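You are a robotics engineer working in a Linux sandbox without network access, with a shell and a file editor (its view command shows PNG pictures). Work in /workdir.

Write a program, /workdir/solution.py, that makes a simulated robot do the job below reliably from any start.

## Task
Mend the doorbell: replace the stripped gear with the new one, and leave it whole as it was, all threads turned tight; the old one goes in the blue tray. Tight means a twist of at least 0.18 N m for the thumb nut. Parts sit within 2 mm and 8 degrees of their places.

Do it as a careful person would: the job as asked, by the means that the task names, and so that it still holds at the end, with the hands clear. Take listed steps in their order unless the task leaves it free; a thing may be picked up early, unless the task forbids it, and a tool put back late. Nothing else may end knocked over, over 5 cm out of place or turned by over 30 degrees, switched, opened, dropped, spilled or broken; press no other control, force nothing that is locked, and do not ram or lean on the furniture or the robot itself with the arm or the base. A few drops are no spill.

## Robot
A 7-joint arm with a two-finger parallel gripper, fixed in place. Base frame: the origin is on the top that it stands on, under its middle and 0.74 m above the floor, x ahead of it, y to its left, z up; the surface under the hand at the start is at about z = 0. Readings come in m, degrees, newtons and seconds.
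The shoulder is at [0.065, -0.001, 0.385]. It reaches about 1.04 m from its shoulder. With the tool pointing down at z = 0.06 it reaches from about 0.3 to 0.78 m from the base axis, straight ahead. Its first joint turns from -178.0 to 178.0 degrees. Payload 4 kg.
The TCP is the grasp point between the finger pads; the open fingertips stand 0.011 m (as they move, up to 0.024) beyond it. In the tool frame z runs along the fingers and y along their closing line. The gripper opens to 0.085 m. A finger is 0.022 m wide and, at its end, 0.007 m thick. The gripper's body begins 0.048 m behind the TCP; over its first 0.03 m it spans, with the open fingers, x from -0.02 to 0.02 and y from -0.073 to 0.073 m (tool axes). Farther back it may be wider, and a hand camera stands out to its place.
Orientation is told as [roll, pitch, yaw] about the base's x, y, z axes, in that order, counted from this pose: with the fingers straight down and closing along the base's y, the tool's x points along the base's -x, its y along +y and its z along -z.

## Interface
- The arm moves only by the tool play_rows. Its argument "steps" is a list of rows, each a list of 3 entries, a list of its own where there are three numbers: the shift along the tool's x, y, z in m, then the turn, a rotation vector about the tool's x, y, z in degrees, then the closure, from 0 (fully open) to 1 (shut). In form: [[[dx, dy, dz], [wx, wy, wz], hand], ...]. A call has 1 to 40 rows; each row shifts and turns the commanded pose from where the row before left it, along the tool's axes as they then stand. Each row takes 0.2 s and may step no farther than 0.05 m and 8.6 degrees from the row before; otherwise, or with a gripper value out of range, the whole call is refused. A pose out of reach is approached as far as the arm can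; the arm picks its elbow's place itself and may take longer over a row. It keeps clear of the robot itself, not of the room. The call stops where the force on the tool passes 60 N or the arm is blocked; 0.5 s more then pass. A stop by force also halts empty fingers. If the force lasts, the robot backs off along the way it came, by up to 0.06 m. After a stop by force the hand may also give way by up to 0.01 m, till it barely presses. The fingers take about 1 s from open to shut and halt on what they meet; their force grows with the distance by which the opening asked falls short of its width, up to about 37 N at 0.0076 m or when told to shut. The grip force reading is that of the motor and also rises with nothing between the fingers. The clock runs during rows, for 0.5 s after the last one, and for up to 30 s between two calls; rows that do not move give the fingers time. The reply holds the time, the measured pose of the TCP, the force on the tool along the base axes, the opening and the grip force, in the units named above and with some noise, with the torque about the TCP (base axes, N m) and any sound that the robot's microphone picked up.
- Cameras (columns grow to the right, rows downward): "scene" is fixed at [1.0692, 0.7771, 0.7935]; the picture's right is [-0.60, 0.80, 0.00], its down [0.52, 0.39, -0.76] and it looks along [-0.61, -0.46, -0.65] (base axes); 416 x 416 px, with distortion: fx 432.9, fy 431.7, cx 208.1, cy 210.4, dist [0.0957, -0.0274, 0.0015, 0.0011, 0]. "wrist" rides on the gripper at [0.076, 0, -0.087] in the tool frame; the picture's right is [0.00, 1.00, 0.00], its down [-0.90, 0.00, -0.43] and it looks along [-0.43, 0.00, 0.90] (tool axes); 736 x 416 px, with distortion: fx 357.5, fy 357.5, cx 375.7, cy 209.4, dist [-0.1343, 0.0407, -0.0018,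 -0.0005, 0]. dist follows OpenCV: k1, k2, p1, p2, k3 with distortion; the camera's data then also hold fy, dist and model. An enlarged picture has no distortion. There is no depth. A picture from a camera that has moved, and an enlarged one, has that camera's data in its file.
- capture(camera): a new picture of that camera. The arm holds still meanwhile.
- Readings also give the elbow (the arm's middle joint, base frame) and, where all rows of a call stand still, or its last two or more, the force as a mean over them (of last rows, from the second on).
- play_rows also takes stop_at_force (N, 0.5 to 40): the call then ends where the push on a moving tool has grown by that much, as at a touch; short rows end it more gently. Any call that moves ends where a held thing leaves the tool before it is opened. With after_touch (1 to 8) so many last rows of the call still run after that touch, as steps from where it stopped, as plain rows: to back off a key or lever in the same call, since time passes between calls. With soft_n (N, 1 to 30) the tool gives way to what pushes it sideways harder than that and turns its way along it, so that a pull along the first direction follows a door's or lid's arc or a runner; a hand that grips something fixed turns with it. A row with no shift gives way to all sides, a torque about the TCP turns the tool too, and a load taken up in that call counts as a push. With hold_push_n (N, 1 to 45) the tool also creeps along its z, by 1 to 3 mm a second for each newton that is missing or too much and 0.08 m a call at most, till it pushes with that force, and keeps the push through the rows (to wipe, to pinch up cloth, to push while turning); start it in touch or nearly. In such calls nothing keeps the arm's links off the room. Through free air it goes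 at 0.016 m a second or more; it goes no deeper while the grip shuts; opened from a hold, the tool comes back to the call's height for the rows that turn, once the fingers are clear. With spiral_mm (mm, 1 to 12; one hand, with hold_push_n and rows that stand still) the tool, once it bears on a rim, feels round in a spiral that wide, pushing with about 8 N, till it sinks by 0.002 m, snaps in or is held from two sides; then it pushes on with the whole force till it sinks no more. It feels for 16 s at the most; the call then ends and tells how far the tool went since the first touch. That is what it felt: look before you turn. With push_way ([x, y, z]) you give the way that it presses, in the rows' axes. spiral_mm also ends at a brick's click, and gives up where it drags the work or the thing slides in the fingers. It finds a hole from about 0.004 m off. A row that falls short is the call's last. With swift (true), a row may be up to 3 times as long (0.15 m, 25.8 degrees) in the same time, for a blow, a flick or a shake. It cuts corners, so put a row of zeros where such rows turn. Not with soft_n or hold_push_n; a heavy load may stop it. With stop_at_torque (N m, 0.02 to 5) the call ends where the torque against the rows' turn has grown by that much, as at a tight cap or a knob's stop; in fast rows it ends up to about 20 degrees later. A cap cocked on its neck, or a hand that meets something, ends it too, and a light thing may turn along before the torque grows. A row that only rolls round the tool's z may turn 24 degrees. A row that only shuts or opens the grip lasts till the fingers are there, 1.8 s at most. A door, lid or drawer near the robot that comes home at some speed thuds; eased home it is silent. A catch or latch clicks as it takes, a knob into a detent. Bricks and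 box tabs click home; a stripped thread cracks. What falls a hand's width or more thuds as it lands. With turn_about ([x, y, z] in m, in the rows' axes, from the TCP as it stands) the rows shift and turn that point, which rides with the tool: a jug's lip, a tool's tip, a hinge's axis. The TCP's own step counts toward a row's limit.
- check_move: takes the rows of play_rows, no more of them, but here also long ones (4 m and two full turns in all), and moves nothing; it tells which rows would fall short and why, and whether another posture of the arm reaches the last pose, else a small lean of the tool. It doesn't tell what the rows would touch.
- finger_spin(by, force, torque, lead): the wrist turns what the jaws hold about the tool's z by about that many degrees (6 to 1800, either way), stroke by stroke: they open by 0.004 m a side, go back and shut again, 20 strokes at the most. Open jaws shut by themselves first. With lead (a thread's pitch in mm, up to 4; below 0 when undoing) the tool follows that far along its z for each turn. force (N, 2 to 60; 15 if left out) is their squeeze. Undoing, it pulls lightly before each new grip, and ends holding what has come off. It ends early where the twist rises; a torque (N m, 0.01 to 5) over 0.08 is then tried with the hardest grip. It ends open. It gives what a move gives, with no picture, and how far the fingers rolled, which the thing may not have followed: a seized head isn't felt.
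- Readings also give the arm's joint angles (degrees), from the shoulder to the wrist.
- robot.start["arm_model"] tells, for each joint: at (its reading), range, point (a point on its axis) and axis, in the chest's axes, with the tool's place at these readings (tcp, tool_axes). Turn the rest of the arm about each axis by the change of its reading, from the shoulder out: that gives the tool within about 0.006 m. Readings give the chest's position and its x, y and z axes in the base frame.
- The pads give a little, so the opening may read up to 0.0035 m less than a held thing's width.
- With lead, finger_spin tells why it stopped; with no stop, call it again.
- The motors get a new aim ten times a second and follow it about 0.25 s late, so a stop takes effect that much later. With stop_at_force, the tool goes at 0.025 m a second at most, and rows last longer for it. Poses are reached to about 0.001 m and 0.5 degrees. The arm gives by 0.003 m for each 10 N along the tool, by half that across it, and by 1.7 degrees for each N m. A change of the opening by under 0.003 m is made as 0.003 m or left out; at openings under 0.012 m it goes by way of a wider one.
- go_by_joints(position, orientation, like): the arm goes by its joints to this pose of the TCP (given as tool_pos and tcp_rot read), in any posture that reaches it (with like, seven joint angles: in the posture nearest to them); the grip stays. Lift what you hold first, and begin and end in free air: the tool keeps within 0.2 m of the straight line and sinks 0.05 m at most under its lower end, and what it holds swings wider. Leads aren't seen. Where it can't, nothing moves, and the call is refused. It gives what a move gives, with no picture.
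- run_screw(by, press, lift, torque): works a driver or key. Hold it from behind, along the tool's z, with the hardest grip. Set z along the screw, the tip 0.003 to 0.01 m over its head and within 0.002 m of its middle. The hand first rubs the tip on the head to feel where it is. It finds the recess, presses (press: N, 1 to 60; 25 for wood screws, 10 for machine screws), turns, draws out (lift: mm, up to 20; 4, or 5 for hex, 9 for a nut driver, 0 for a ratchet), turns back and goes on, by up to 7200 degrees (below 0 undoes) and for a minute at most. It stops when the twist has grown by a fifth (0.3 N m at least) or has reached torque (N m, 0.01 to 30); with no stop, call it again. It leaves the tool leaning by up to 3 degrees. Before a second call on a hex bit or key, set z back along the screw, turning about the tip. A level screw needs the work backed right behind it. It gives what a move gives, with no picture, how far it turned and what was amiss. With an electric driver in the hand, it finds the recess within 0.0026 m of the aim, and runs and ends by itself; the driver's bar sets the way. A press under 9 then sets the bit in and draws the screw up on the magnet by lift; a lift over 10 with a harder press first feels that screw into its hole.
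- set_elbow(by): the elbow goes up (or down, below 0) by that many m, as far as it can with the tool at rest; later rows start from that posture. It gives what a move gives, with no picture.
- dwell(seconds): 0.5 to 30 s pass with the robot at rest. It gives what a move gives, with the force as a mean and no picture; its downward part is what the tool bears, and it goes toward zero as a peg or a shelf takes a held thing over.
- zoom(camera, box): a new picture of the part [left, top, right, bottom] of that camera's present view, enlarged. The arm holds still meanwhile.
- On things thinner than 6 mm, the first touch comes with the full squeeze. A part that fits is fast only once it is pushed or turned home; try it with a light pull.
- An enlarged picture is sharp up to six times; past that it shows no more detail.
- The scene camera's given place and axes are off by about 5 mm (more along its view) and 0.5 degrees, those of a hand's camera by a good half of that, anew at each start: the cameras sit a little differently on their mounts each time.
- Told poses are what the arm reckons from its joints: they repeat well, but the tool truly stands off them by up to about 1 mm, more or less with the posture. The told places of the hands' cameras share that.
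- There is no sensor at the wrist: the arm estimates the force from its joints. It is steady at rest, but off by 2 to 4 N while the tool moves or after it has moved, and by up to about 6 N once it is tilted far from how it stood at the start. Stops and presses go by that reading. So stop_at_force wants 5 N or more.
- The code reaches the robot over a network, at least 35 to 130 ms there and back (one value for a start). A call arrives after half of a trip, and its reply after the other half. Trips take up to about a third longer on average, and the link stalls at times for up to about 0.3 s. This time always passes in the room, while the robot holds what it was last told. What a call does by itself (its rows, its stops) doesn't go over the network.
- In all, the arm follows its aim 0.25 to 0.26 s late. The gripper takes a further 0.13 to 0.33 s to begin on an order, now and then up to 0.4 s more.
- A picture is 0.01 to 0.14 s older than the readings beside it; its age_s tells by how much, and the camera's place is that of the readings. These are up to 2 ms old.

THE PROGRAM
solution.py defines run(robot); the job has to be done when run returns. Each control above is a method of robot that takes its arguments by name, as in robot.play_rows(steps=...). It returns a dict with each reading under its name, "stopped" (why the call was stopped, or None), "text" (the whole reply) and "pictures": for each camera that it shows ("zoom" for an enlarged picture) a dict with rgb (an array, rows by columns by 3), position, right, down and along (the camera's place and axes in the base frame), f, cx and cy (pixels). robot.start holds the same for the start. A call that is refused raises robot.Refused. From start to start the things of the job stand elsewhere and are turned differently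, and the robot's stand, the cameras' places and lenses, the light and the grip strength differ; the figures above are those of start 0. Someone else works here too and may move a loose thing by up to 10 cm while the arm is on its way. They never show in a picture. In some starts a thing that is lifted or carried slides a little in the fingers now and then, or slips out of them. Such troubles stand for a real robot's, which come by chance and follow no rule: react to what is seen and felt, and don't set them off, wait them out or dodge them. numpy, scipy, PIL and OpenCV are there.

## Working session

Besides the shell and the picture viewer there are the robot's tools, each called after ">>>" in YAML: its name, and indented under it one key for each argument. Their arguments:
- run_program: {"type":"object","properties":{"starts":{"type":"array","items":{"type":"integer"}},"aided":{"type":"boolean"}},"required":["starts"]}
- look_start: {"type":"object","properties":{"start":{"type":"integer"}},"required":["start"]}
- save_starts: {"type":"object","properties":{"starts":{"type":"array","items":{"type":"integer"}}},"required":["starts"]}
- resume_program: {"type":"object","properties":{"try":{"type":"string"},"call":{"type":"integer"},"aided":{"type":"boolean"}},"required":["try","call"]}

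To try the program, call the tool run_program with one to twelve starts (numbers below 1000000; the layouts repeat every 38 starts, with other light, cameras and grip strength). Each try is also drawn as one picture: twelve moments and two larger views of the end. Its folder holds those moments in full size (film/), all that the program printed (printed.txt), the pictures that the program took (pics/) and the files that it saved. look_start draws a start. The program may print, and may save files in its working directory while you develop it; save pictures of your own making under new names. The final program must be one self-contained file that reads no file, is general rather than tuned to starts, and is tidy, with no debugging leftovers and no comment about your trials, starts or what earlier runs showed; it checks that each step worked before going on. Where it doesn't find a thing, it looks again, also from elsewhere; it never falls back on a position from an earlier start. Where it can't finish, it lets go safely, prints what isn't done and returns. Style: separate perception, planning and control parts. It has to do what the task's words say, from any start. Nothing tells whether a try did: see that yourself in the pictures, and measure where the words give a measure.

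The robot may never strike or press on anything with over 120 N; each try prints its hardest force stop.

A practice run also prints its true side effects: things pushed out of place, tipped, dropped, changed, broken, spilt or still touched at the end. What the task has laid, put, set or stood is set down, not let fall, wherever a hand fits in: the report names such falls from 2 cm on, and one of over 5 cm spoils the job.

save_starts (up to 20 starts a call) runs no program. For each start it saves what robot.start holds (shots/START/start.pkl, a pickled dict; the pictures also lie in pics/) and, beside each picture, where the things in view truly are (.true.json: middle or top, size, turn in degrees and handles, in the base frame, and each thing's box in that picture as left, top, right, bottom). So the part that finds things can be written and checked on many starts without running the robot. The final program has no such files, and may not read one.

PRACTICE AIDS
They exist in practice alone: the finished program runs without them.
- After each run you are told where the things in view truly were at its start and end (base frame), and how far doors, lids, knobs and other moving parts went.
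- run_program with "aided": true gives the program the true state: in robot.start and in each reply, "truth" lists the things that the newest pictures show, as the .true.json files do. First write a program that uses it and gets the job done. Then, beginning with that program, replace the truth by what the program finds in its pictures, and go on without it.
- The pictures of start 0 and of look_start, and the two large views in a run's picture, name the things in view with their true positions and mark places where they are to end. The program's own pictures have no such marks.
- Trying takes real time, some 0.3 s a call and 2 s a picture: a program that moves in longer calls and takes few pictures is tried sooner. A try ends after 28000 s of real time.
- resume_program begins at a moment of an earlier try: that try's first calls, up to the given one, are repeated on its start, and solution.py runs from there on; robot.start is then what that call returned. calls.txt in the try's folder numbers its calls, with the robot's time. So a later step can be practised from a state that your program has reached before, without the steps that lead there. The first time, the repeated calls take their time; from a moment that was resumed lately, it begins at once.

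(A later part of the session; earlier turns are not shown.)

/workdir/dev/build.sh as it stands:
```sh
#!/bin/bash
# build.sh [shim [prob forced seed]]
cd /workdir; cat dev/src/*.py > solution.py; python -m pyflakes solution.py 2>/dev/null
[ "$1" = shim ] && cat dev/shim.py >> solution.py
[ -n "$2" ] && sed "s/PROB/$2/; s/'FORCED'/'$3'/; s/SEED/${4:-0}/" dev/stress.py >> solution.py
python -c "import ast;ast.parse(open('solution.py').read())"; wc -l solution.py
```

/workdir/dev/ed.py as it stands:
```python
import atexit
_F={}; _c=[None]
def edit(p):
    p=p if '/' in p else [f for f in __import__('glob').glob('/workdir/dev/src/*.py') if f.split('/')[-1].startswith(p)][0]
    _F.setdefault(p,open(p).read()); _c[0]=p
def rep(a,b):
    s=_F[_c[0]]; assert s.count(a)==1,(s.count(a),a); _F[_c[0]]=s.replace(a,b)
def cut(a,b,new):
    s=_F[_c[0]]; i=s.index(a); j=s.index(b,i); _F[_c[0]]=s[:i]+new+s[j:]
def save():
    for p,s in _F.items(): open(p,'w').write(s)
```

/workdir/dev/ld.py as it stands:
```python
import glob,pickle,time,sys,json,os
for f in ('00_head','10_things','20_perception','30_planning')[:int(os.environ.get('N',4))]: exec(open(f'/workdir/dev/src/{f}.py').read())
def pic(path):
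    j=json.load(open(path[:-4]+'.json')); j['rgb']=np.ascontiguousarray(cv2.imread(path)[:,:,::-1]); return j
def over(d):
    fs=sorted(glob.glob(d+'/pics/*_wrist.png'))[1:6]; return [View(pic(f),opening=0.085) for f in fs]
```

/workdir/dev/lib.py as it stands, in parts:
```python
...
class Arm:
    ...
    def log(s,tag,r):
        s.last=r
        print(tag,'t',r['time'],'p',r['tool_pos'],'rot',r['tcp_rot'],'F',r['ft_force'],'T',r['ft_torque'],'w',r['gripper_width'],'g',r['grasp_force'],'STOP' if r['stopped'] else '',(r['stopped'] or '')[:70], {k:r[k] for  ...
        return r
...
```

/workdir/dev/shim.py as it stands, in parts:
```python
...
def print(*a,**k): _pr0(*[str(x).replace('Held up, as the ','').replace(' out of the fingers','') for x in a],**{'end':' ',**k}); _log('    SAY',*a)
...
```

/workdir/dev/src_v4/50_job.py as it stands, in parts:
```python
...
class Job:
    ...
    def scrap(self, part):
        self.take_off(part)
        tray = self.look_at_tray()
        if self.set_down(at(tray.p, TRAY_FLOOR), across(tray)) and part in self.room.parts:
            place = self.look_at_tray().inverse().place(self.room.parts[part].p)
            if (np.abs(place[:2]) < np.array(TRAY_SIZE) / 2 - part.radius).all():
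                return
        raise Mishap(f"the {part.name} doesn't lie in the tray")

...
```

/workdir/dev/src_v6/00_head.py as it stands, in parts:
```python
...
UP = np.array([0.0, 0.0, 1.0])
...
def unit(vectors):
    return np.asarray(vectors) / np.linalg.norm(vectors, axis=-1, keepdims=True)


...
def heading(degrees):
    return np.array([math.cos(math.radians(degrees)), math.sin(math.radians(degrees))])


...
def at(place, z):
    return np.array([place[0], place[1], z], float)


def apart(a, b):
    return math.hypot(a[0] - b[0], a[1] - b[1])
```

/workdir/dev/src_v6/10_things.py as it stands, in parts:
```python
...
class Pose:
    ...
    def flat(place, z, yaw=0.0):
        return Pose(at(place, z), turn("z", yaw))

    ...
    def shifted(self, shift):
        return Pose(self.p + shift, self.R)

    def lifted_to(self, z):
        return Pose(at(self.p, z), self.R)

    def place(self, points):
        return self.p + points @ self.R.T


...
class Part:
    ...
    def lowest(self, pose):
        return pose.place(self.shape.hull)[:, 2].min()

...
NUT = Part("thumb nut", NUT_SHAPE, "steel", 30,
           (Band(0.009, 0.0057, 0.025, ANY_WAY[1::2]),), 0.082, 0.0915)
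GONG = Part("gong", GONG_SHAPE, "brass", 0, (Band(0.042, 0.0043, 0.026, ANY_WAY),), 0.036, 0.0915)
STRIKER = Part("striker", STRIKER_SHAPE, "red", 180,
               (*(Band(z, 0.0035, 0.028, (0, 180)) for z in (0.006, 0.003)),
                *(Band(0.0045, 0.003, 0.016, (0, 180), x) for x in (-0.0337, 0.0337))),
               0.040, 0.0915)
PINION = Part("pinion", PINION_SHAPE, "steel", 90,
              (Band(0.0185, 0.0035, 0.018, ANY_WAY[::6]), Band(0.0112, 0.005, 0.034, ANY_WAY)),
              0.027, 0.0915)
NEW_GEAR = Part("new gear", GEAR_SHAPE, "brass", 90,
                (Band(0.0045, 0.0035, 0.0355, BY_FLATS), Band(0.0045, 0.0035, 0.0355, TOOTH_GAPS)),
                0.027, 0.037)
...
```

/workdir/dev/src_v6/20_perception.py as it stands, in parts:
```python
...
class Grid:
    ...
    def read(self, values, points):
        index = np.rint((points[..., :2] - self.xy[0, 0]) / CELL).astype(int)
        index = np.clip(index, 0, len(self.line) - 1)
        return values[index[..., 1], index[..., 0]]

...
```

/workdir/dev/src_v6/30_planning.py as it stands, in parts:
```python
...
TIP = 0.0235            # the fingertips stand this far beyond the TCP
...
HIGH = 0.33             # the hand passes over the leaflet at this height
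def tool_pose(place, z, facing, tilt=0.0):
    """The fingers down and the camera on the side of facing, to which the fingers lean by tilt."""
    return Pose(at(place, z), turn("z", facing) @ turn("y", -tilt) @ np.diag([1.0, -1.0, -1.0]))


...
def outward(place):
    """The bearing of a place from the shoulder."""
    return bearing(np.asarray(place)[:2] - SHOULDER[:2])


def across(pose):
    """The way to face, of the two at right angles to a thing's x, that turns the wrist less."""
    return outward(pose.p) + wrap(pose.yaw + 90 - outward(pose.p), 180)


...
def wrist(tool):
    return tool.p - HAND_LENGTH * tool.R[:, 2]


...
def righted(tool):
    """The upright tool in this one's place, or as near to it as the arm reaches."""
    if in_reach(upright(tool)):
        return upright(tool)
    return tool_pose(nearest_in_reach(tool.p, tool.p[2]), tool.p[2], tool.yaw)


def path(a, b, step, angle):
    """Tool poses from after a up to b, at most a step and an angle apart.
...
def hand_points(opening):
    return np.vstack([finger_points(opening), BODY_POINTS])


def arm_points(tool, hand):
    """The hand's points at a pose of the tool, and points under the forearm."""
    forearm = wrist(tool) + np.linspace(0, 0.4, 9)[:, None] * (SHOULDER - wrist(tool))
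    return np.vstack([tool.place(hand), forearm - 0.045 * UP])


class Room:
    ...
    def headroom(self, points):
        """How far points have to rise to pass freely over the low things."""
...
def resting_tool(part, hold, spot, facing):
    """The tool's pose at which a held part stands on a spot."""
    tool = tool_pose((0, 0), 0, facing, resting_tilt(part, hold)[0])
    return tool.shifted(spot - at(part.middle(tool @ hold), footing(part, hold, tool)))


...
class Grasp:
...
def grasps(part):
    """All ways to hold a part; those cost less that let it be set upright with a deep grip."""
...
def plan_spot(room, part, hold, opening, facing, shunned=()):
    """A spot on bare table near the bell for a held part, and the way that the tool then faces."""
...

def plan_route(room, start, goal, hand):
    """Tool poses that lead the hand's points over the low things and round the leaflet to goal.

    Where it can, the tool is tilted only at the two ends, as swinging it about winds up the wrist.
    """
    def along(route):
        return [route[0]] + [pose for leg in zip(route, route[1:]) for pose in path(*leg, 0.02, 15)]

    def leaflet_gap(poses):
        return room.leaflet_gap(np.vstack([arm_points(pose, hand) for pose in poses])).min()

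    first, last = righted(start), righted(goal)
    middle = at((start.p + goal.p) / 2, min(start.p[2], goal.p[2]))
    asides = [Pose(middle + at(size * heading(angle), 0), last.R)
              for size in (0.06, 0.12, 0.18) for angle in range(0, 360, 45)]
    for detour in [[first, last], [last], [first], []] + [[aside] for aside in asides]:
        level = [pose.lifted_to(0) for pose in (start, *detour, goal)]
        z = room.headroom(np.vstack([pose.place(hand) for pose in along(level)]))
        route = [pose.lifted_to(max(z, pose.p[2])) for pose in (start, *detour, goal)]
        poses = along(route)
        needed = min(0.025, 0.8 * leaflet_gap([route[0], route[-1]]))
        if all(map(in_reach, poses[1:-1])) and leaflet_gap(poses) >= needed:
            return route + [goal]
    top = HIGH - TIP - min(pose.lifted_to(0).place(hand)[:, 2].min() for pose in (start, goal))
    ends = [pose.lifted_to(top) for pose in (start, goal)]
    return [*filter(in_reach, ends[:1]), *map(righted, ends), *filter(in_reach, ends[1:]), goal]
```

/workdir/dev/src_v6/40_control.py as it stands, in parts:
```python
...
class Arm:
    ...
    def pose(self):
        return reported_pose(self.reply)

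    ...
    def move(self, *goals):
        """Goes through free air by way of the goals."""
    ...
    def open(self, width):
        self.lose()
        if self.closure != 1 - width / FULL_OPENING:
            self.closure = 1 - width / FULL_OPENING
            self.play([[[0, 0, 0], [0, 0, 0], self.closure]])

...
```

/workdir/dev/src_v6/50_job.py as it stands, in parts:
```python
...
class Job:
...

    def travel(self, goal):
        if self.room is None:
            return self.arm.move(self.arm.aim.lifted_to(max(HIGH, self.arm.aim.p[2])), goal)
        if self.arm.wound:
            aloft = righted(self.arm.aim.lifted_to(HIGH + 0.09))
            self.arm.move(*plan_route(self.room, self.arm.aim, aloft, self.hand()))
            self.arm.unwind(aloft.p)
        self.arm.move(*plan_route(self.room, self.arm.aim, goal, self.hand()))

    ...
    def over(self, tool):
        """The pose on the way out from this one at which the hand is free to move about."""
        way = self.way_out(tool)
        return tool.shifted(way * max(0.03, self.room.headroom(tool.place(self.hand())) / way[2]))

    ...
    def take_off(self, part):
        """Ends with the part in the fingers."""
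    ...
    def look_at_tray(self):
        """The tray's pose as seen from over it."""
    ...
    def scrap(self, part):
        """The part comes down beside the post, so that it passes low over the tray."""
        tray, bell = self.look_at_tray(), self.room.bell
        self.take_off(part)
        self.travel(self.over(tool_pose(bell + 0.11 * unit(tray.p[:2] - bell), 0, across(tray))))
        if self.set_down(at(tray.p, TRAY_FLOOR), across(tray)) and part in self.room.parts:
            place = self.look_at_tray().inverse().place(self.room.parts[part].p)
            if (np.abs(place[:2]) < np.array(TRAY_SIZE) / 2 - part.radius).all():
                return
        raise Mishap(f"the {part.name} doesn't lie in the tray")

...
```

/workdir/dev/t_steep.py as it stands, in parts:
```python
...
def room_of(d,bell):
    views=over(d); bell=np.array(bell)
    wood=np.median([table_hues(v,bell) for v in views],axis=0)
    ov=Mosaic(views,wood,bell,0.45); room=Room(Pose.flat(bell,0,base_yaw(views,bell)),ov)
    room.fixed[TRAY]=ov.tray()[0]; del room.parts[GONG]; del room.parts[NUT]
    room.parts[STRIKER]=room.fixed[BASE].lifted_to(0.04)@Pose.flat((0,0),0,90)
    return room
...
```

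>>> run_program:
  starts: [207,208,209,210,211,212,213,214]
  aided: true

```text
start 207: the program ran to its end; ended at 615 s after 317 calls; force stops 0; side effects: none; picture: runs/047_start207/film.png
truly, at the start (base frame, m): new gear middle [0.761, 0.352, 0.004], turned 36.0 degrees; brass gong middle [0.59, 0.41, 0.059], turned -180.0 degrees; thumb nut middle [0.59, 0.41, 0.094], turned -180.0 degrees; scrap top [0.36, 0.39, 0.004], turned 176.0 degrees; blue tray middle [0.36, 0.39, 0.013], turned 176.0 degrees; maple block middle [0.056, 0.465, 0.01], turned -90.0 degrees; walnut strip middle [0.064, 0.31, 0.01], turned -89.0 degrees; walnut strip middle [0.011, 0.31, 0.01], turned -89.0 degrees; maple block middle [-0.016, 0.465, 0.01], turned -89.0 degrees; walnut strip middle [-0.042, 0.31, 0.01], turned -89.0 degrees
truly, at the end (base frame, m): brass gong middle [0.589, 0.41, 0.059], turned 180.0 degrees; thumb nut middle [0.59, 0.41, 0.094], turned 25.0 degrees; blue tray middle [0.36, 0.39, 0.013], turned 176.0 degrees; leaflet middle [0.496, 0.121, 0.133], turned 159.0 degrees
The doorbell is mended.

start 208: the program ran to its end; ended at 613 s after 319 calls; force stops 0; side effects: none; picture: runs/047_start208/film.png
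truly, at the start (base frame, m): new gear middle [0.588, -0.095, 0.004], turned 132.0 degrees; brass gong middle [0.495, -0.127, 0.059], turned 135.0 degrees; thumb nut middle [0.495, -0.127, 0.094], turned 135.0 degrees; scrap top [0.318, 0.021, 0.004], turned 131.0 degrees; leaflet middle [0.354, -0.361, 0.133], turned 127.0 degrees; blue tray middle [0.318, 0.021, 0.013], turned 131.0 degrees
truly, at the end (base frame, m): brass gong middle [0.494, -0.128, 0.059], turned 135.0 degrees; thumb nut middle [0.495, -0.127, 0.094], turned -46.0 degrees; stripped gear middle [0.316, 0.021, 0.008], turned -149.0 degrees; scrap top [0.318, 0.021, 0.004], turned 131.0 degrees; leaflet middle [0.354, -0.361, 0.133], turned 127.0 degrees; blue tray middle [0.318, 0.021, 0.013], turned 131.0 degrees
The doorbell is mended.

start 209: the program ran to its end; ended at 635 s after 325 calls; force stops 0; side effects: none; picture: runs/047_start209/film.png
truly, at the start (base frame, m): new gear middle [0.768, -0.127, 0.004], turned 38.0 degrees; brass gong middle [0.636, -0.127, 0.059], turned 135.0 degrees; thumb nut middle [0.636, -0.127, 0.094], turned 135.0 degrees; scrap top [0.46, 0.021, 0.004], turned 131.0 degrees; blue tray middle [0.46, 0.021, 0.013], turned 131.0 degrees; maple block middle [0.298, 0.289, 0.01], turned -135.0 degrees
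truly, at the end (base frame, m): brass gong middle [0.637, -0.127, 0.059], turned 134.0 degrees; thumb nut middle [0.636, -0.127, 0.094], turned -46.0 degrees; stripped gear middle [0.458, 0.02, 0.008], turned -152.0 degrees; scrap top [0.46, 0.021, 0.004], turned 131.0 degrees; leaflet middle [0.435, -0.283, 0.133], turned 135.0 degrees; blue tray middle [0.46, 0.021, 0.013], turned 131.0 degrees
The doorbell is mended.

start 210: the program ran to its end; ended at 579 s after 306 calls; force stops 0; side effects: none; picture: runs/047_start210/film.png
truly, at the start (base frame, m): new gear middle [0.256, -0.555, 0.004], turned -91.0 degrees; brass gong middle [0.26, -0.39, 0.059], turned 90.0 degrees; thumb nut middle [0.26, -0.39, 0.094], turned 90.0 degrees; scrap top [0.24, -0.16, 0.004], turned 86.0 degrees; blue tray middle [0.24, -0.16, 0.013], turned 86.0 degrees; leaflet middle [0.031, -0.4, 0.133], turned 81.0 degrees
truly, at the end (base frame, m): brass gong middle [0.26, -0.391, 0.059], turned 90.0 degrees; thumb nut middle [0.26, -0.39, 0.094], turned -63.0 degrees; stripped gear middle [0.241, -0.159, 0.008], turned 163.0 degrees; scrap top [0.24, -0.16, 0.004], turned 86.0 degrees; leaflet middle [0.031, -0.4, 0.133], turned 81.0 degrees; blue tray middle [0.24, -0.16, 0.013], turned 86.0 degrees
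The doorbell is mended.

start 211: the program ran to its end; ended at 711 s after 349 calls; force stops 0; side effects: none; picture: runs/047_start211/film.png
truly, at the start (base frame, m): new gear middle [0.78, -0.009, 0.004], turned 65.0 degrees; brass gong middle [0.495, 0.085, 0.059], turned 135.0 degrees; thumb nut middle [0.495, 0.085, 0.094], turned 135.0 degrees; scrap top [0.318, 0.233, 0.004], turned 131.0 degrees; blue tray middle [0.318, 0.233, 0.013], turned 131.0 degrees; leaflet middle [0.354, -0.06, 0.133], turned 138.0 degrees; maple block middle [0.156, 0.501, 0.01], turned -135.0 degrees; walnut strip middle [0.052, 0.386, 0.01], turned -134.0 degrees
truly, at the end (base frame, m): brass gong middle [0.495, 0.085, 0.059], turned 136.0 degrees; thumb nut middle [0.495, 0.085, 0.094], turned -20.0 degrees; stripped gear middle [0.318, 0.234, 0.008], turned -149.0 degrees; scrap top [0.318, 0.233, 0.004], turned 131.0 degrees; leaflet middle [0.354, -0.06, 0.133], turned 138.0 degrees; blue tray middle [0.318, 0.233, 0.013], turned 131.0 degrees
The doorbell is mended.

start 212: the program ran to its end; ended at 620 s after 330 calls; force stops 0; side effects: none; picture: runs/047_start212/film.png
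truly, at the start (base frame, m): new gear middle [0.761, -0.103, 0.004], turned -87.0 degrees; brass gong middle [0.566, 0.014, 0.059], turned 135.0 degrees; thumb nut middle [0.566, 0.014, 0.094], turned 135.0 degrees; scrap top [0.389, 0.163, 0.004], turned 131.0 degrees; blue tray middle [0.389, 0.163, 0.013], turned 131.0 degrees; maple block middle [0.227, 0.431, 0.01], turned -135.0 degrees
truly, at the end (base frame, m): brass gong middle [0.566, 0.014, 0.059], turned 135.0 degrees; thumb nut middle [0.566, 0.014, 0.094], turned -77.0 degrees; stripped gear middle [0.39, 0.163, 0.008], turned -149.0 degrees; scrap top [0.389, 0.163, 0.004], turned 131.0 degrees; leaflet middle [0.492, -0.193, 0.133], turned 138.0 degrees; blue tray middle [0.389, 0.163, 0.013], turned 131.0 degrees
new gear slipped. The doorbell is mended.

start 213: the program ran to its end; ended at 337 s after 176 calls; force stops 0; side effects: db gong on the floor; picture: runs/047_start213/film.png
truly, at the start (base frame, m): new gear middle [0.786, -0.151, 0.004], turned 26.0 degrees; brass gong middle [0.636, -0.127, 0.059], turned 135.0 degrees; thumb nut middle [0.636, -0.127, 0.094], turned 135.0 degrees; scrap top [0.46, 0.021, 0.004], turned 131.0 degrees; blue tray middle [0.46, 0.021, 0.013], turned 131.0 degrees; leaflet middle [0.489, -0.291, 0.133], turned 134.0 degrees
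truly, at the end (base frame, m): new gear middle [0.588, 0.012, 0.004], turned 26.0 degrees; steel pinion middle [0.636, -0.127, 0.039], turned 135.0 degrees; red striker middle [0.636, -0.127, 0.045], turned -135.0 degrees; brass gong middle [0.89, 0.741, -0.717], turned 91.0 degrees; thumb nut middle [0.721, -0.037, 0.012], turned -138.0 degrees; stripped gear middle [0.657, -0.148, 0.031], turned 135.0 degrees; scrap top [0.458, 0.021, 0.004], turned 131.0 degrees; leaflet middle [0.489, -0.291, 0.133], turned 134.0 degrees; blue tray middle [0.458, 0.021, 0.013], turned 131.0 degrees
gong slipped. Stopped, as the gong wasn't found within reach. Not done: take off the gong; take off the striker; take off the pinion; lay in the tray the stripped gear; put on the new gear; put on the pinion; put on the striker; put on the gong; screw on the thumb nut

start 214: the program ran to its end; ended at 781 s after 399 calls; force stops 0; side effects: none; picture: runs/047_start214/film.png
truly, at the start (base frame, m): new gear middle [0.851, -0.267, 0.004], turned -35.0 degrees; brass gong middle [0.636, -0.127, 0.059], turned 135.0 degrees; thumb nut middle [0.636, -0.127, 0.094], turned 135.0 degrees; scrap top [0.46, 0.021, 0.004], turned 131.0 degrees; blue tray middle [0.46, 0.021, 0.013], turned 131.0 degrees
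truly, at the end (base frame, m): brass gong middle [0.636, -0.127, 0.059], turned 135.0 degrees; thumb nut middle [0.636, -0.127, 0.094], turned -46.0 degrees; stripped gear middle [0.462, 0.021, 0.008], turned -149.0 degrees; scrap top [0.46, 0.021, 0.004], turned 131.0 degrees; blue tray middle [0.46, 0.021, 0.013], turned 131.0 degrees; leaflet middle [0.376, -0.343, 0.133], turned 138.0 degrees
thumb nut slipped. stripped gear slipped. pinion slipped. The doorbell is mended.
```

```bash
cd /workdir; n=$(grep -n "SAY" runs/047_start213/log.txt | head -1 | cut -d: -f1); sed -n "$((n-32)),$((n+12))p" runs/047_start213/log.txt | cut -c1-220
```

```text
101 park/set_down/travel/move steps=12 t 215.8 [0.72, -0.0362, 0.0783] [-0.1, -0.2, -67.6] F [0.1, 1.1, 0.0] Tz -0.01 w 0.026 j3 -55 j7 90  
        TRUE thumb nut (0.72, -0.037, 0.064) -138.0 0 0.051
102 zoom park/set_down/check_hold/close
    FIT nut [ 0.7196 -0.0382  0.0508] yaw 102.9 lean 0.2 score 0.261 d [-0.4 -1.9 -0.7] cpu 0.5 ERR [-0.4 -1.2 -0.7] yaw 0.9 truetilt 0
    FIT nut [ 0.7195 -0.0378  0.0515] yaw 102.7 lean 0.2 score 0.280 d [-0.1  0.4  0. ] cpu 0.0 ERR [-0.5 -0.7 -0. ] yaw 0.7 truetilt 0
103 lay_aside/park/set_down/move steps=1 t 217.1 [0.7195, -0.0354, 0.0774] [-0.1, -0.1, -67.7] F [-0.2, 0.9, 0.2] Tz -0.04 w 0.026 j3 -55 j7 90  
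        TRUE thumb nut (0.72, -0.037, 0.063) -138.0 0 0.05
104 lay_aside/park/set_down/feel steps=15 stop_at_forc=6 t 220.8 [0.7202, -0.0356, 0.0271] [-0.1, -0.2, -67.7] F [-1.2, 1.5, 2.0] Tz 0.18 w 0.026 j3 -54 j7 90 STOP stopped in row 15: the force on the tool changed by as m
        TRUE thumb nut (0.721, -0.037, 0.012) -138.0 0 0.0
105 set_down/release/let_go/open steps=1 t 221.9 [0.7202, -0.0356, 0.027] [-0.1, -0.2, -67.7] F [-1.0, 1.7, 1.6] Tz 0.2 w 0.0403 j3 -54 j7 90  
106 set_down/release/rise/move steps=2 t 222.9 [0.7194, -0.0348, 0.0744] [0.0, -0.1, -67.6] F [0.9, 1.0, -0.3] Tz 0.0 w 0.0403 j3 -55 j7 90  
107 zoom set_down/release/sight/close
    FIT nut [ 7.199e-01 -3.710e-02 -2.000e-04] yaw 102.6 lean 0.0 score 0.308 d [ 0.2  0.  -0.2] cpu 0.2 ERR [-1.1 -0.1  0.3] yaw 0.6 truetilt 0
108 take_off/first_sight/travel/move steps=19 t 227.5 [0.636, -0.1288, 0.1272] [-0.2, -0.2, 167.4] F [-0.8, 1.2, -1.3] Tz -0.09 w 0.0403 j3 -36 j7 -23  
109 zoom take_off/first_sight/sight/close
    FIT gong [ 0.6355 -0.128   0.036 ] yaw 135.4 lean 0.0 score 0.122 d [ 0. -0.  0.] cpu 0.1 ERR [-0.5 -1.   0. ] yaw 0.4 truetilt 0
    GRASP gong lean 0 w 0.026 grip 210 plain True tilt 0 rest [0. 0.] wt -2 cpu 0.2
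110 pick_up/find/travel/move steps=4 t 229.2 [0.636, -0.1283, 0.1274] [-0.2, -0.3, 165.7] F [1.8, -1.2, 0.9] Tz -0.04 w 0.0403 j3 -36 j7 -25  
111 zoom pick_up/find/sight/close
    FIT gong [ 0.6355 -0.1281  0.036 ] yaw 135.4 lean 0.0 score 0.126 d [-0. -0.  0.] cpu 0.1 ERR [-0.5 -1.1  0. ] yaw 0.4 truetilt 0
112 pick_up/pick/settle/move steps=1 t 230.1 [0.6345, -0.1282, 0.1268] [-0.3, 0.2, 165.2] F [-0.1, -0.8, 0.7] Tz 0.01 w 0.0403 j3 -36 j7 -26  
113 pick_up/pick/settle/move steps=1 t 230.9 [0.6356, -0.1278, 0.1274] [0.3, -0.2, 165.2] F [0.0, -1.0, 0.8] Tz -0.04 w 0.0403 j3 -35 j7 -26  
114 <genexpr>/pick_up/pick/feel steps=8 stop_at_forc=8 t 233.0 [0.6356, -0.1281, 0.0965] [0.3, -0.3, 165.2] F [-0.7, 0.4, 1.8] Tz 0.17 w 0.0403 j3 -35 j7 -27  
115 <genexpr>/pick_up/pick/shut steps=1 t 234.4 [0.6358, -0.1275, 0.0972] [0.2, 0.1, 165.3] F [2.2, 1.5, 1.9] Tz 0.02 w 0.0256 j3 -35 j7 -27  
        TRUE brass gong (0.636, -0.128, 0.059) 135.0 0 0.036
116 zoom pick_up/pick/sight/close
    FIT gong [ 0.6357 -0.1282  0.036 ] yaw 135.4 lean 0.0 score 0.136 d [ 0.2 -0.1  0. ] cpu 0.1 ERR [-0.3 -0.2  0. ] yaw 0.4 truetilt 0
117 <genexpr>/pick_up/pick/feel steps=18 stop_at_forc=12 t 238.7 [0.6356, -0.128, 0.1659] [0.2, 0.1, 165.3] F [1.0, -1.0, -2.3] Tz -0.12 w 0.0256 j3 -37 j7 -25  
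        TRUE brass gong (0.636, -0.128, 0.128) 135.0 0 0.105
118 park/set_down/travel/move steps=19 t 243.4 [0.5828, 0.022, 0.1663] [0.4, 0.3, 165.2] F [0.2, 0.7, 0.1] Tz 0.05 w 0.0 j3 -36 j7 -44 STOP stopped in row 11: the held thing left the tool; the commanded pose is now the m
        TRUE brass gong (0.631, 0.14, 0.028) -177.0 131 -0.044
        TRUE blue tray (0.458, 0.021, 0.013) 131.0 0 0.0
    SAY Held up, as the gong slipped out of the fingers.
119 persist/recover/let_go/open steps=1 t 245.0 [0.5824, 0.022, 0.166] [0.3, 0.2, 165.3] F [-0.1, 1.7, -0.1] Tz 0.06 w 0.03 j3 -36 j7 -44  {'heard': 'thud, thud'}
        TRUE brass gong (0.89, 0.741, -0.717) 91.0 0 -0.74
120 persist/recover/feel steps=8 stop_at_forc=20 t 247.2 [0.583, 0.0219, 0.1958] [0.3, 0.2, 165.3] F [1.6, 0.7, 0.8] Tz -0.1 w 0.03 j3 -38 j7 -43  
121 guesses/search/look_round/open steps=1 t 248.9 [0.5831, 0.0219, 0.1958] [0.3, 0.2, 165.3] F [1.7, 0.6, 0.8] Tz -0.1 w 0.0848 j3 -38 j7 -43  
122 look_round/stances/travel/move steps=17 t 252.9 [0.5829, 0.0216, 0.1701] [0.1, -0.1, 38.0] F [0.9, 1.7, 2.3] Tz 0.07 w 0.0848 j3 -5 j7 -147  
123 capture guesses/search/look_round/wide
        TRUE steel pinion (0.636, -0.127, 0.039) 135.0 0 0.027
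        TRUE red striker (0.636, -0.127, 0.045) -135.0 0 0.04
        TRUE stripped gear (0.657, -0.148, 0.031) 135.0 0 0.027
124 look_round/stances/travel/move steps=10 t 255.5 [0.5822, 0.0212, 0.1698] [0.0, 0.0, 110.7] F [-0.7, 0.3, 0.4] Tz 0.08 w 0.0848 j3 -24 j7 -89  
125 capture guesses/search/look_round/wide
126 look_round/stances/travel/move steps=9 t 257.9 [0.5824, 0.0214, 0.1709] [0.0, 0.0, -177.6] F [0.2, -1.1, 1.0] Tz 0.03 w 0.0848 j3 -41 j7 -29  
```

View /workdir/runs/047_start213/film.png

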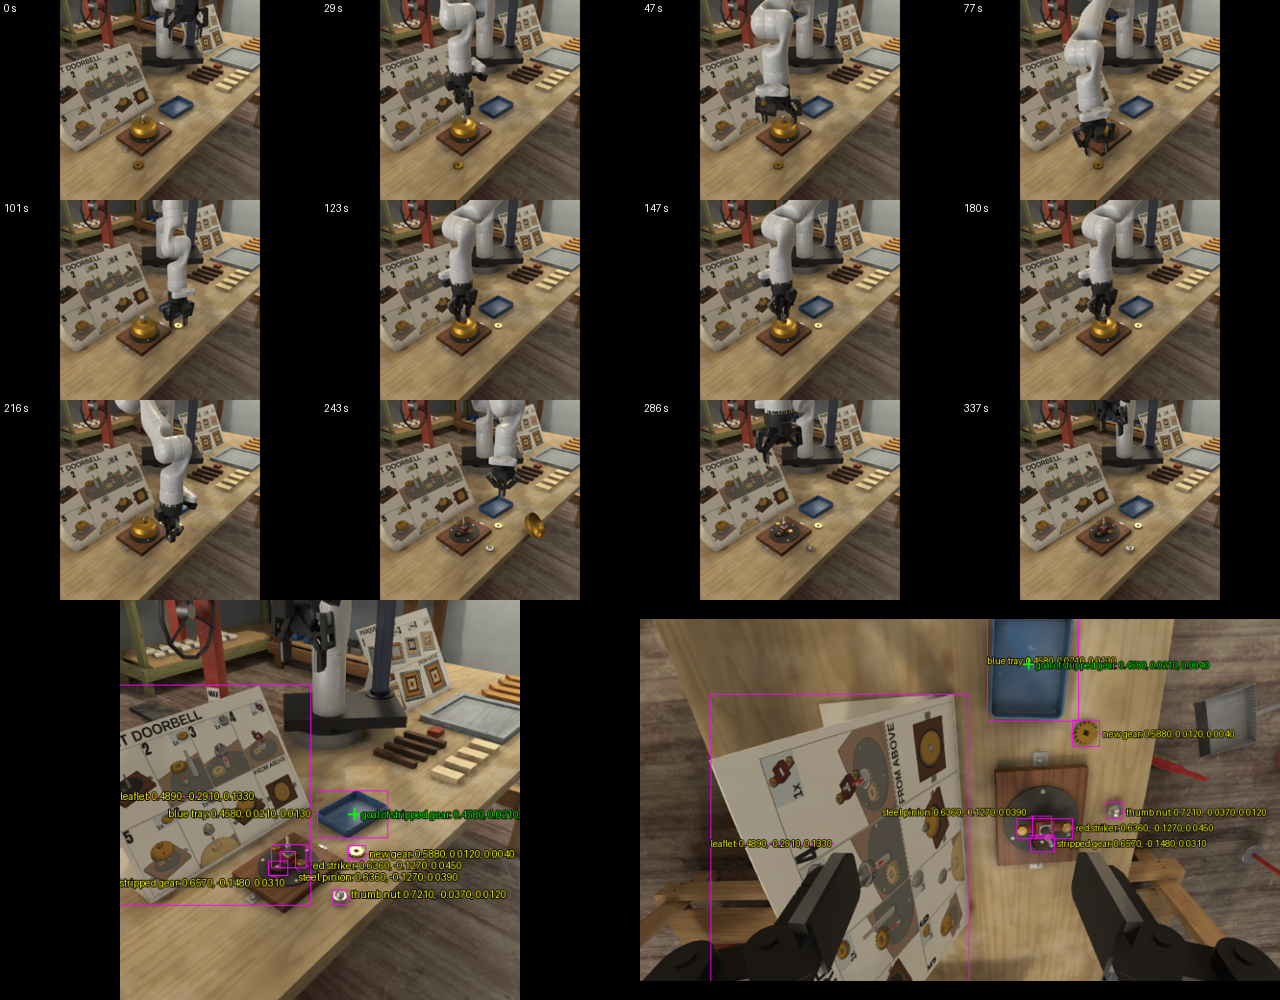

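```bash
cd /workdir; cat > /tmp/s.py <<'EOF'
import glob,re,numpy as np
rows=[]
for f in sorted(glob.glob('runs/0[34][0-9]_start*/log.txt')):
    if f[5:8] not in('031','032','036','037','047'): continue
    L=open(f).read().split('\n'); bell=None; out={}; last={}
    for i,l in enumerate(L):
        m=re.match(r'\s+TRUE (.*?) \(([-\d.]+), ([-\d.]+), ([-\d.]+)\) (\S+) (\S+) (\S+)',l)
        if m:
            n=m[1]; p=np.array([float(m[2]),float(m[3])])
            if n=='brass gong' and bell is None: bell=p
            if bell is not None and abs(float(m[7]))<0.002 and 'set_down/feel' in L[i-1]+L[i-2] and n not in out and n.split()[-1] in('gong','nut','striker','pinion') : out[n]=p-bell
    rows.append([np.linalg.norm(out.get(k,[np.nan])) for k in('thumb nut','brass gong','red striker','steel pinion')])
r=np.array(rows); np.set_printoptions(precision=2,linewidth=200)
for k in range(4): print(np.sort(r[:,k]))
EOF
python /tmp/s.py; grep -h -B6 "SAY.*slipped" runs/0{28,31,32,36,37,47}_start*/log.txt | grep "SAY" | sed 's/.*as the //; s/ slipped.*//' | sort | uniq -c
```

```text
[0.12 0.13 0.14 0.14 0.15 0.15 0.15 0.15 0.15 0.16 0.16 0.16 0.16 0.16 0.16 0.16 0.16 0.16 0.17 0.17 0.17 0.18 0.18 0.18 0.18 0.18 0.18 0.18 0.18 0.18 0.18 0.18 0.18 0.18 0.24 0.25  nan  nan  nan
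  nan]
[0.14 0.16 0.17 0.17 0.18 0.18 0.18 0.18 0.19 0.19 0.19 0.19 0.19 0.2  0.2  0.24 0.24 0.25 0.25 0.25 0.25 0.26 0.26 0.26 0.26 0.27 0.27 0.28 0.28 0.29 0.29 0.29 0.29 0.3  0.33  nan  nan  nan  nan
  nan]
[0.13 0.13 0.13 0.13 0.13 0.14 0.14 0.14 0.15 0.16 0.16 0.16 0.16 0.16 0.17 0.17 0.17 0.17 0.17 0.17 0.17 0.18 0.18 0.18 0.18 0.18 0.18 0.19 0.19 0.22 0.23 0.27 0.28 0.33 0.35  nan  nan  nan  nan
  nan]
[0.12 0.12 0.12 0.12 0.13 0.13 0.13 0.13 0.13 0.14 0.14 0.15 0.15 0.15 0.15 0.15 0.15 0.15 0.16 0.17 0.17 0.17 0.18 0.18 0.18 0.18 0.18 0.18 0.18 0.18 0.18 0.18 0.18 0.24 0.24  nan  nan  nan  nan
  nan]
      6 gong
      6 new gear
      3 pinion
      3 striker
      1 stripped gear
      4 thumb nut
```

```bash
cd /workdir; cat > /tmp/e.py <<'EOF'
exec(open('/workdir/dev/ed.py').read())
edit('30')
cut('def plan_route(','    top = HIGH - TIP','''def along(route):
    return [route[0]] + [pose for leg in zip(route, route[1:]) for pose in path(*leg, 0.02, 15)]


def clearing(room, corners, hand, loaded):
    """Routes by way of the corners that lift the hand's points over the low things, best first.

    A load is carried no higher than is needed at each place, so that it can't fall far.
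    """
    track = along([pose.lifted_to(0) for pose in corners])
    heights = [room.headroom(pose.place(hand)) for pose in track]
    if loaded:
        low = [pose.lifted_to(z) for pose, z in zip(track, heights)]
        for end in (0, -1):
            low[end] = corners[end].lifted_to(max(heights[end], corners[end].p[2]))
        yield low
    yield [pose.lifted_to(max(*heights, pose.p[2])) for pose in corners]


def plan_route(room, start, goal, hand, loaded):
    """Tool poses that lead the hand's points over the low things and round the leaflet to goal.

    Where it can, the tool is tilted only at the two ends, as swinging it about winds up the wrist.
    """
    def leaflet_gap(poses):
        return room.leaflet_gap(np.vstack([arm_points(pose, hand) for pose in poses])).min()

    first, last = righted(start), righted(goal)
    middle = at((start.p + goal.p) / 2, min(start.p[2], goal.p[2]))
    asides = [Pose(middle + at(size * heading(angle), 0), last.R)
              for size in (0.06, 0.12, 0.18) for angle in range(0, 360, 45)]
    for detour in [[first, last], [last], [first], []] + [[aside] for aside in asides]:
        for route in clearing(room, [start, *detour, goal], hand, loaded):
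            poses = along(route)
            needed = min(0.025, 0.8 * leaflet_gap([route[0], route[-1]]))
            if all(map(in_reach, poses[1:-1])) and leaflet_gap(poses) >= needed:
                return route + [goal]
''')
save()
edit('50')
rep('''    def travel(self, goal):
''','''    def route_to(self, goal):
        return plan_route(self.room, self.arm.aim, goal, self.hand(), self.arm.held is not None)

    def travel(self, goal):
''')
rep("self.arm.move(*plan_route(self.room, self.arm.aim, aloft, self.hand()))","self.arm.move(*self.route_to(aloft))")
rep("self.arm.move(*plan_route(self.room, self.arm.aim, goal, self.hand()))","self.arm.move(*self.route_to(goal))")
rep('''        """The part comes down beside the post, so that it passes low over the tray."""
        tray, bell = self.look_at_tray(), self.room.bell
        self.take_off(part)
        self.travel(self.over(tool_pose(bell + 0.11 * unit(tray.p[:2] - bell), 0, across(tray))))
''','''        tray = self.look_at_tray()
        self.take_off(part)
''')
save()
EOF
python /tmp/e.py; cat > /tmp/t.py <<'EOF'
__name__='x'
exec(open('/workdir/dev/t_steep.py').read())
room=room_of('runs/047_start213',(0.636,-0.127)); room.parts[NUT]=Pose.flat((0.721,-0.037),0); room.parts[NEW_GEAR]=Pose.flat((0.588,0.012),0); room.parts[PINION]=Pose.flat(room.bell,0.027)
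for part in (GONG,PINION):
    g=[g for g in grasps(part) if g.plain][0]
    room.parts.pop(part,None)
    if part is PINION: room.parts.pop(STRIKER)
    hand=np.vstack([hand_points(g.width),g.hold.place(part.shape.hull)])
    st=tool_pose(room.bell,0,outward(room.bell)); st=st.shifted(room.headroom(st.place(hand))*UP)
    t0=time.process_time(); spot,f=plan_spot(room,part,g.hold,g.width,st.yaw); t1=time.process_time()
    goal=resting_tool(part,g.hold,spot,f).shifted(0.051*UP)
    for a,b in((st,goal),(goal,st)):
        t2=time.process_time(); r=plan_route(room,a,b,hand,True); t3=time.process_time()
        print(part.name,np.round(spot,3),f'{t1-t0:.1f} {t3-t2:.2f}',[(round(apart(p.p,room.bell)*1e3),round(part.lowest(p@g.hold)*1e3)) for p in r])
    t2=time.process_time(); r=plan_route(room,st,goal,hand_points(0.04),False); print(len(r),time.process_time()-t2)
EOF
python /tmp/t.py
```

```text
gong [0.555 0.101 0.   ] 2.2 0.01 [(0, 104), (0, 104), (19, 104), (37, 104), (56, 104), (74, 104), (93, 104), (112, 62), (130, 51), (149, 51), (168, 51), (186, 51), (205, 51), (223, 51), (242, 51), (242, 51), (242, 51)]
gong [0.555 0.101 0.   ] 2.2 0.02 [(242, 51), (242, 51), (223, 51), (205, 51), (186, 51), (168, 51), (149, 51), (130, 51), (112, 62), (93, 104), (74, 104), (56, 104), (37, 104), (19, 104), (0, 104), (0, 104), (0, 104)]
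5 0.010870770000000363
pinion [0.555 0.095 0.   ] 1.9 0.01 [(0, 104), (0, 104), (20, 104), (39, 104), (59, 104), (79, 73), (98, 51), (118, 51), (138, 51), (158, 51), (177, 51), (197, 51), (217, 51), (236, 51), (236, 51), (236, 51)]
pinion [0.555 0.095 0.   ] 1.9 0.01 [(236, 51), (236, 51), (217, 51), (197, 51), (177, 51), (158, 51), (138, 51), (118, 51), (98, 51), (79, 73), (59, 104), (39, 104), (20, 104), (0, 104), (0, 104), (0, 104)]
5 0.010230229999999452
```

```bash
cd /workdir; dev/build.sh; awk 'length>100{print FILENAME":"NR": "length}' solution.py; dev/build.sh shim; cat dev/stress.py dev/stress2.py dev/near.sh
```

```text
1873 solution.py
1927 solution.py

# ---- stress: injected drops (development only)
_ST={'rng':None,'done':set()}; _P=float('PROB'); _FORCED=float('FORCED')
_mv0=Arm.move; _fl0=Arm.feel
def _rng(arm):
    if _ST['rng'] is None: _ST['rng']=np.random.default_rng(int(arm.robot.start['pictures']['scene']['f']*1000)+SEED)
    return _ST['rng']
def _key(arm):
    import sys; fr=sys._getframe(2); st=[]
    while fr: st.append(fr.f_code.co_name); fr=fr.f_back
    step=[x for x in st if x in('lay_aside','scrap','put_on','screw_on')]
    return st,(arm.held,step[0] if step else None)
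def _drop(arm,how):
    _pr0(f'[{how} {arm.held.name.split()[-1]}]',end=''); _log('    INJECT',how,arm.held.name)
    arm.robot.play_rows(steps=[[[0,0,0],[0,0,0],1-(arm.width+0.02)/0.085]])
    arm.reply=arm.robot.play_rows(steps=[[[0,0,0],[0,0,0],1.0]]); arm.held_width=1; arm.check_load()
def _move(arm,*goals):
    st,key=_key(arm)
    if arm.held and st[0]=='travel' and key[1] and key not in _ST['done']:
        _ST['done'].add(key); r=_rng(arm)
        if r.random()<_P:
            poses=[arm.aim]
            for g in goals: poses+=path(poses[-1],g,0.02,8)
            k=r.integers(1,len(poses)); _mv0(arm,*poses[1:k+1]); forced=r.random()<_FORCED
            if forced:
                a=arm.aim; T=tool_pose(a.p,a.p[2]+0.01,a.yaw,r.uniform(35,55))
                if in_reach(T) and arm.held is not GONG: _mv0(arm,T)
            _drop(arm,'F' if forced else 'N')
    return _mv0(arm,*goals)
def _feel(arm,way,goal,force,beyond=0.0):
    st,key=_key(arm); key+=('feel',)
    if arm.held and st[0] in('pick','slide_on') and abs(goal.p[2]-arm.aim.p[2])>0.02 and key not in _ST['done']:
        _ST['done'].add(key); r=_rng(arm)
        if r.random()<_P/3:
            _fl0(arm,way,arm.aim.shifted(r.uniform(0.2,0.9)*(goal.p-arm.aim.p)),force); _drop(arm,'L')
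    return _fl0(arm,way,goal,force,beyond)
Arm.move=_move; Arm.feel=_feel

# ---- stress: the gong is dropped close to the post, both ways (development only)
_ST={'rng':None,'done':set()}; _mv0=Arm.move; _JOB=[]
_ji=Job.__init__
def _init(s,r): _ji(s,r); _JOB.append(s); _ST['rng']=np.random.default_rng(int(r.start['pictures']['scene']['f']*1000))
Job.__init__=_init
def _move(arm,*goals):
    import sys; fr=sys._getframe(1); st=[]
    while fr: st.append(fr.f_code.co_name); fr=fr.f_back
    step=[x for x in st if x in('lay_aside','put_on','recover')]; key=step[-1] if step else None
    if arm.held is GONG and st[0]=='travel' and key in('lay_aside','put_on') and key not in _ST['done']:
        _ST['done'].add(key); d=_ST['rng'].uniform(0.05,0.10); poses=[arm.aim]
        for g in goals: poses+=path(poses[-1],g,0.01,8)
        k=int(np.argmin([abs(apart(p.p,_JOB[0].room.bell)-d) for p in poses])); _mv0(arm,*poses[1:k+1:2],poses[k])
        _pr0(f'[{d*1e3:.0f}]',end=''); _log('    INJECT',d)
        arm.robot.play_rows(steps=[[[0,0,0],[0,0,0],1-(arm.width+0.02)/0.085]])
        arm.reply=arm.robot.play_rows(steps=[[[0,0,0],[0,0,0],1.0]]); arm.held_width=1; arm.check_load()
    return _mv0(arm,*goals)
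Arm.move=_move
#!/bin/bash
for d in runs/$1_start*; do echo "${d: -7} slide $(grep -c 'slide_on/\(_feel/\)\?feel' $d/log.txt) twist $(grep -c twist_home $d/log.txt) unwind $(grep -c /unwind $d/log.txt) loc $(grep -c ' LOC ' $d/log.txt) none $(grep -c 'GRASP none' $d/log.txt) low $(grep ' FIT ' $d/log.txt | grep -v 'FIT gear' | grep -c 'score 0.0[0-8]') stops: $(grep STOP $d/log.txt | grep -v 'changed by as much\|twist_home' | sed 's/.*STOP //; s/stopped in row [0-9]*\( of [0-9]*\)\?//' | cut -c1-50 | sort | uniq -c | tr '\n' ';' | tr -s ' ')"; done
```

>>> run_program:
  starts: [213,215,216,217,218,219,220,221]
  aided: true

```text
start 213: the program ran to its end; ended at 612 s after 320 calls; force stops 0; side effects: none; picture: runs/048_start213/film.png
truly, at the start (base frame, m): new gear middle [0.786, -0.151, 0.004], turned 26.0 degrees; brass gong middle [0.636, -0.127, 0.059], turned 135.0 degrees; thumb nut middle [0.636, -0.127, 0.094], turned 135.0 degrees; scrap top [0.46, 0.021, 0.004], turned 131.0 degrees; blue tray middle [0.46, 0.021, 0.013], turned 131.0 degrees; leaflet middle [0.489, -0.291, 0.133], turned 134.0 degrees
truly, at the end (base frame, m): brass gong middle [0.637, -0.128, 0.059], turned 135.0 degrees; thumb nut middle [0.636, -0.127, 0.094], turned -46.0 degrees; stripped gear middle [0.459, 0.021, 0.008], turned -149.0 degrees; scrap top [0.46, 0.021, 0.004], turned 131.0 degrees; leaflet middle [0.489, -0.291, 0.133], turned 134.0 degrees; blue tray middle [0.46, 0.021, 0.013], turned 131.0 degrees
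The doorbell is mended.

start 215: the program ran to its end; ended at 813 s after 371 calls; force stops 0; side effects: none; picture: runs/048_start215/film.png
truly, at the start (base frame, m): new gear middle [0.721, 0.196, 0.004], turned 86.0 degrees; brass gong middle [0.59, 0.41, 0.059], turned -180.0 degrees; thumb nut middle [0.59, 0.41, 0.094], turned -180.0 degrees; scrap top [0.36, 0.39, 0.004], turned 176.0 degrees; blue tray middle [0.36, 0.39, 0.013], turned 176.0 degrees; leaflet middle [0.44, 0.059, 0.133], turned 166.0 degrees; walnut strip middle [0.064, 0.31, 0.01], turned -89.0 degrees
truly, at the end (base frame, m): brass gong middle [0.591, 0.41, 0.059], turned 172.0 degrees; thumb nut middle [0.59, 0.41, 0.094], turned 26.0 degrees; stripped gear middle [0.359, 0.392, 0.008], turned -107.0 degrees; scrap top [0.36, 0.39, 0.004], turned 176.0 degrees; blue tray middle [0.36, 0.39, 0.013], turned 176.0 degrees; leaflet middle [0.44, 0.059, 0.133], turned 166.0 degrees
pinion slipped. The doorbell is mended.

start 216: the program ran to its end; ended at 724 s after 364 calls; force stops 0; side effects: none; picture: runs/048_start216/film.png
truly, at the start (base frame, m): new gear middle [0.736, -0.221, 0.004], turned -14.0 degrees; brass gong middle [0.601, -0.163, 0.059], turned 135.0 degrees; thumb nut middle [0.601, -0.163, 0.094], turned 135.0 degrees; scrap top [0.424, -0.014, 0.004], turned 131.0 degrees; leaflet middle [0.364, -0.389, 0.133], turned 133.0 degrees; blue tray middle [0.424, -0.014, 0.013], turned 131.0 degrees
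truly, at the end (base frame, m): brass gong middle [0.601, -0.162, 0.059], turned -85.0 degrees; thumb nut middle [0.601, -0.163, 0.094], turned -12.0 degrees; stripped gear middle [0.424, -0.012, 0.008], turned -149.0 degrees; scrap top [0.424, -0.014, 0.004], turned 131.0 degrees; blue tray middle [0.424, -0.014, 0.013], turned 131.0 degrees; leaflet middle [0.364, -0.389, 0.133], turned 133.0 degrees
new gear slipped. The doorbell is mended.

start 217: the program ran to its end; ended at 618 s after 328 calls; force stops 0; side effects: none; picture: runs/048_start217/film.png
truly, at the start (base frame, m): new gear middle [0.42, -0.218, 0.004], turned -44.0 degrees; brass gong middle [0.495, -0.127, 0.059], turned 135.0 degrees; thumb nut middle [0.495, -0.127, 0.094], turned 135.0 degrees; scrap top [0.318, 0.021, 0.004], turned 131.0 degrees; leaflet middle [0.295, -0.383, 0.133], turned 122.0 degrees; blue tray middle [0.318, 0.021, 0.013], turned 131.0 degrees
truly, at the end (base frame, m): brass gong middle [0.495, -0.128, 0.059], turned 134.0 degrees; thumb nut middle [0.495, -0.127, 0.094], turned -10.0 degrees; stripped gear middle [0.319, 0.02, 0.008], turned -150.0 degrees; scrap top [0.318, 0.021, 0.004], turned 131.0 degrees; blue tray middle [0.318, 0.021, 0.013], turned 131.0 degrees; leaflet middle [0.295, -0.383, 0.133], turned 122.0 degrees
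new gear slipped. The doorbell is mended.

start 218: the program ran to its end; ended at 639 s after 325 calls; force stops 0; side effects: none; picture: runs/048_start218/film.png
truly, at the start (base frame, m): new gear middle [0.546, -0.388, 0.004], turned -138.0 degrees; brass gong middle [0.495, -0.127, 0.059], turned 135.0 degrees; thumb nut middle [0.495, -0.127, 0.094], turned 135.0 degrees; scrap top [0.318, 0.021, 0.004], turned 131.0 degrees; leaflet middle [0.278, -0.226, 0.133], turned 140.0 degrees
truly, at the end (base frame, m): brass gong middle [0.494, -0.128, 0.059], turned 134.0 degrees; thumb nut middle [0.495, -0.127, 0.094], turned -30.0 degrees; stripped gear middle [0.318, 0.021, 0.008], turned -149.0 degrees; scrap top [0.318, 0.021, 0.004], turned 131.0 degrees; leaflet middle [0.278, -0.226, 0.133], turned 140.0 degrees; blue tray middle [0.318, 0.021, 0.013], turned 131.0 degrees
The doorbell is mended.

start 219: the program ran to its end; ended at 625 s after 318 calls; force stops 0; side effects: none; picture: runs/048_start219/film.png
truly, at the start (base frame, m): new gear middle [0.701, -0.084, 0.004], turned -34.0 degrees; brass gong middle [0.566, -0.057, 0.059], turned 135.0 degrees; thumb nut middle [0.566, -0.057, 0.094], turned 135.0 degrees; scrap top [0.389, 0.092, 0.004], turned 131.0 degrees; leaflet middle [0.441, -0.262, 0.133], turned 127.0 degrees; blue tray middle [0.389, 0.092, 0.013], turned 131.0 degrees
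truly, at the end (base frame, m): brass gong middle [0.565, -0.057, 0.059], turned 135.0 degrees; thumb nut middle [0.566, -0.057, 0.094], turned -34.0 degrees; stripped gear middle [0.39, 0.093, 0.008], turned -150.0 degrees; scrap top [0.389, 0.092, 0.004], turned 131.0 degrees; leaflet middle [0.441, -0.262, 0.133], turned 127.0 degrees; blue tray middle [0.389, 0.092, 0.013], turned 131.0 degrees
The doorbell is mended.

start 220: the simulator could not run this start; take another

start 221: the program ran to its end; ended at 619 s after 319 calls; force stops 0; side effects: none; picture: runs/048_start221/film.png
truly, at the start (base frame, m): new gear middle [0.774, -0.145, 0.004], turned 177.0 degrees; brass gong middle [0.636, -0.127, 0.059], turned 135.0 degrees; thumb nut middle [0.636, -0.127, 0.094], turned 135.0 degrees; scrap top [0.46, 0.021, 0.004], turned 131.0 degrees; maple block middle [0.298, 0.289, 0.01], turned -135.0 degrees; maple block middle [0.247, 0.34, 0.01], turned -134.0 degrees; maple block middle [0.196, 0.391, 0.01], turned -135.0 degrees; walnut strip middle [0.194, 0.174, 0.01], turned -135.0 degrees; blue tray middle [0.46, 0.021, 0.013], turned 131.0 degrees; walnut strip middle [0.156, 0.211, 0.01], turned -134.0 degrees; maple block middle [0.145, 0.442, 0.01], turned -134.0 degrees; walnut strip middle [0.119, 0.249, 0.01], turned -134.0 degrees
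truly, at the end (base frame, m): brass gong middle [0.636, -0.127, 0.059], turned 135.0 degrees; thumb nut middle [0.636, -0.127, 0.094], turned -17.0 degrees; stripped gear middle [0.461, 0.022, 0.008], turned -152.0 degrees; scrap top [0.46, 0.021, 0.004], turned 131.0 degrees; blue tray middle [0.46, 0.021, 0.013], turned 131.0 degrees; leaflet middle [0.405, -0.326, 0.133], turned 120.0 degrees
The doorbell is mended.
```

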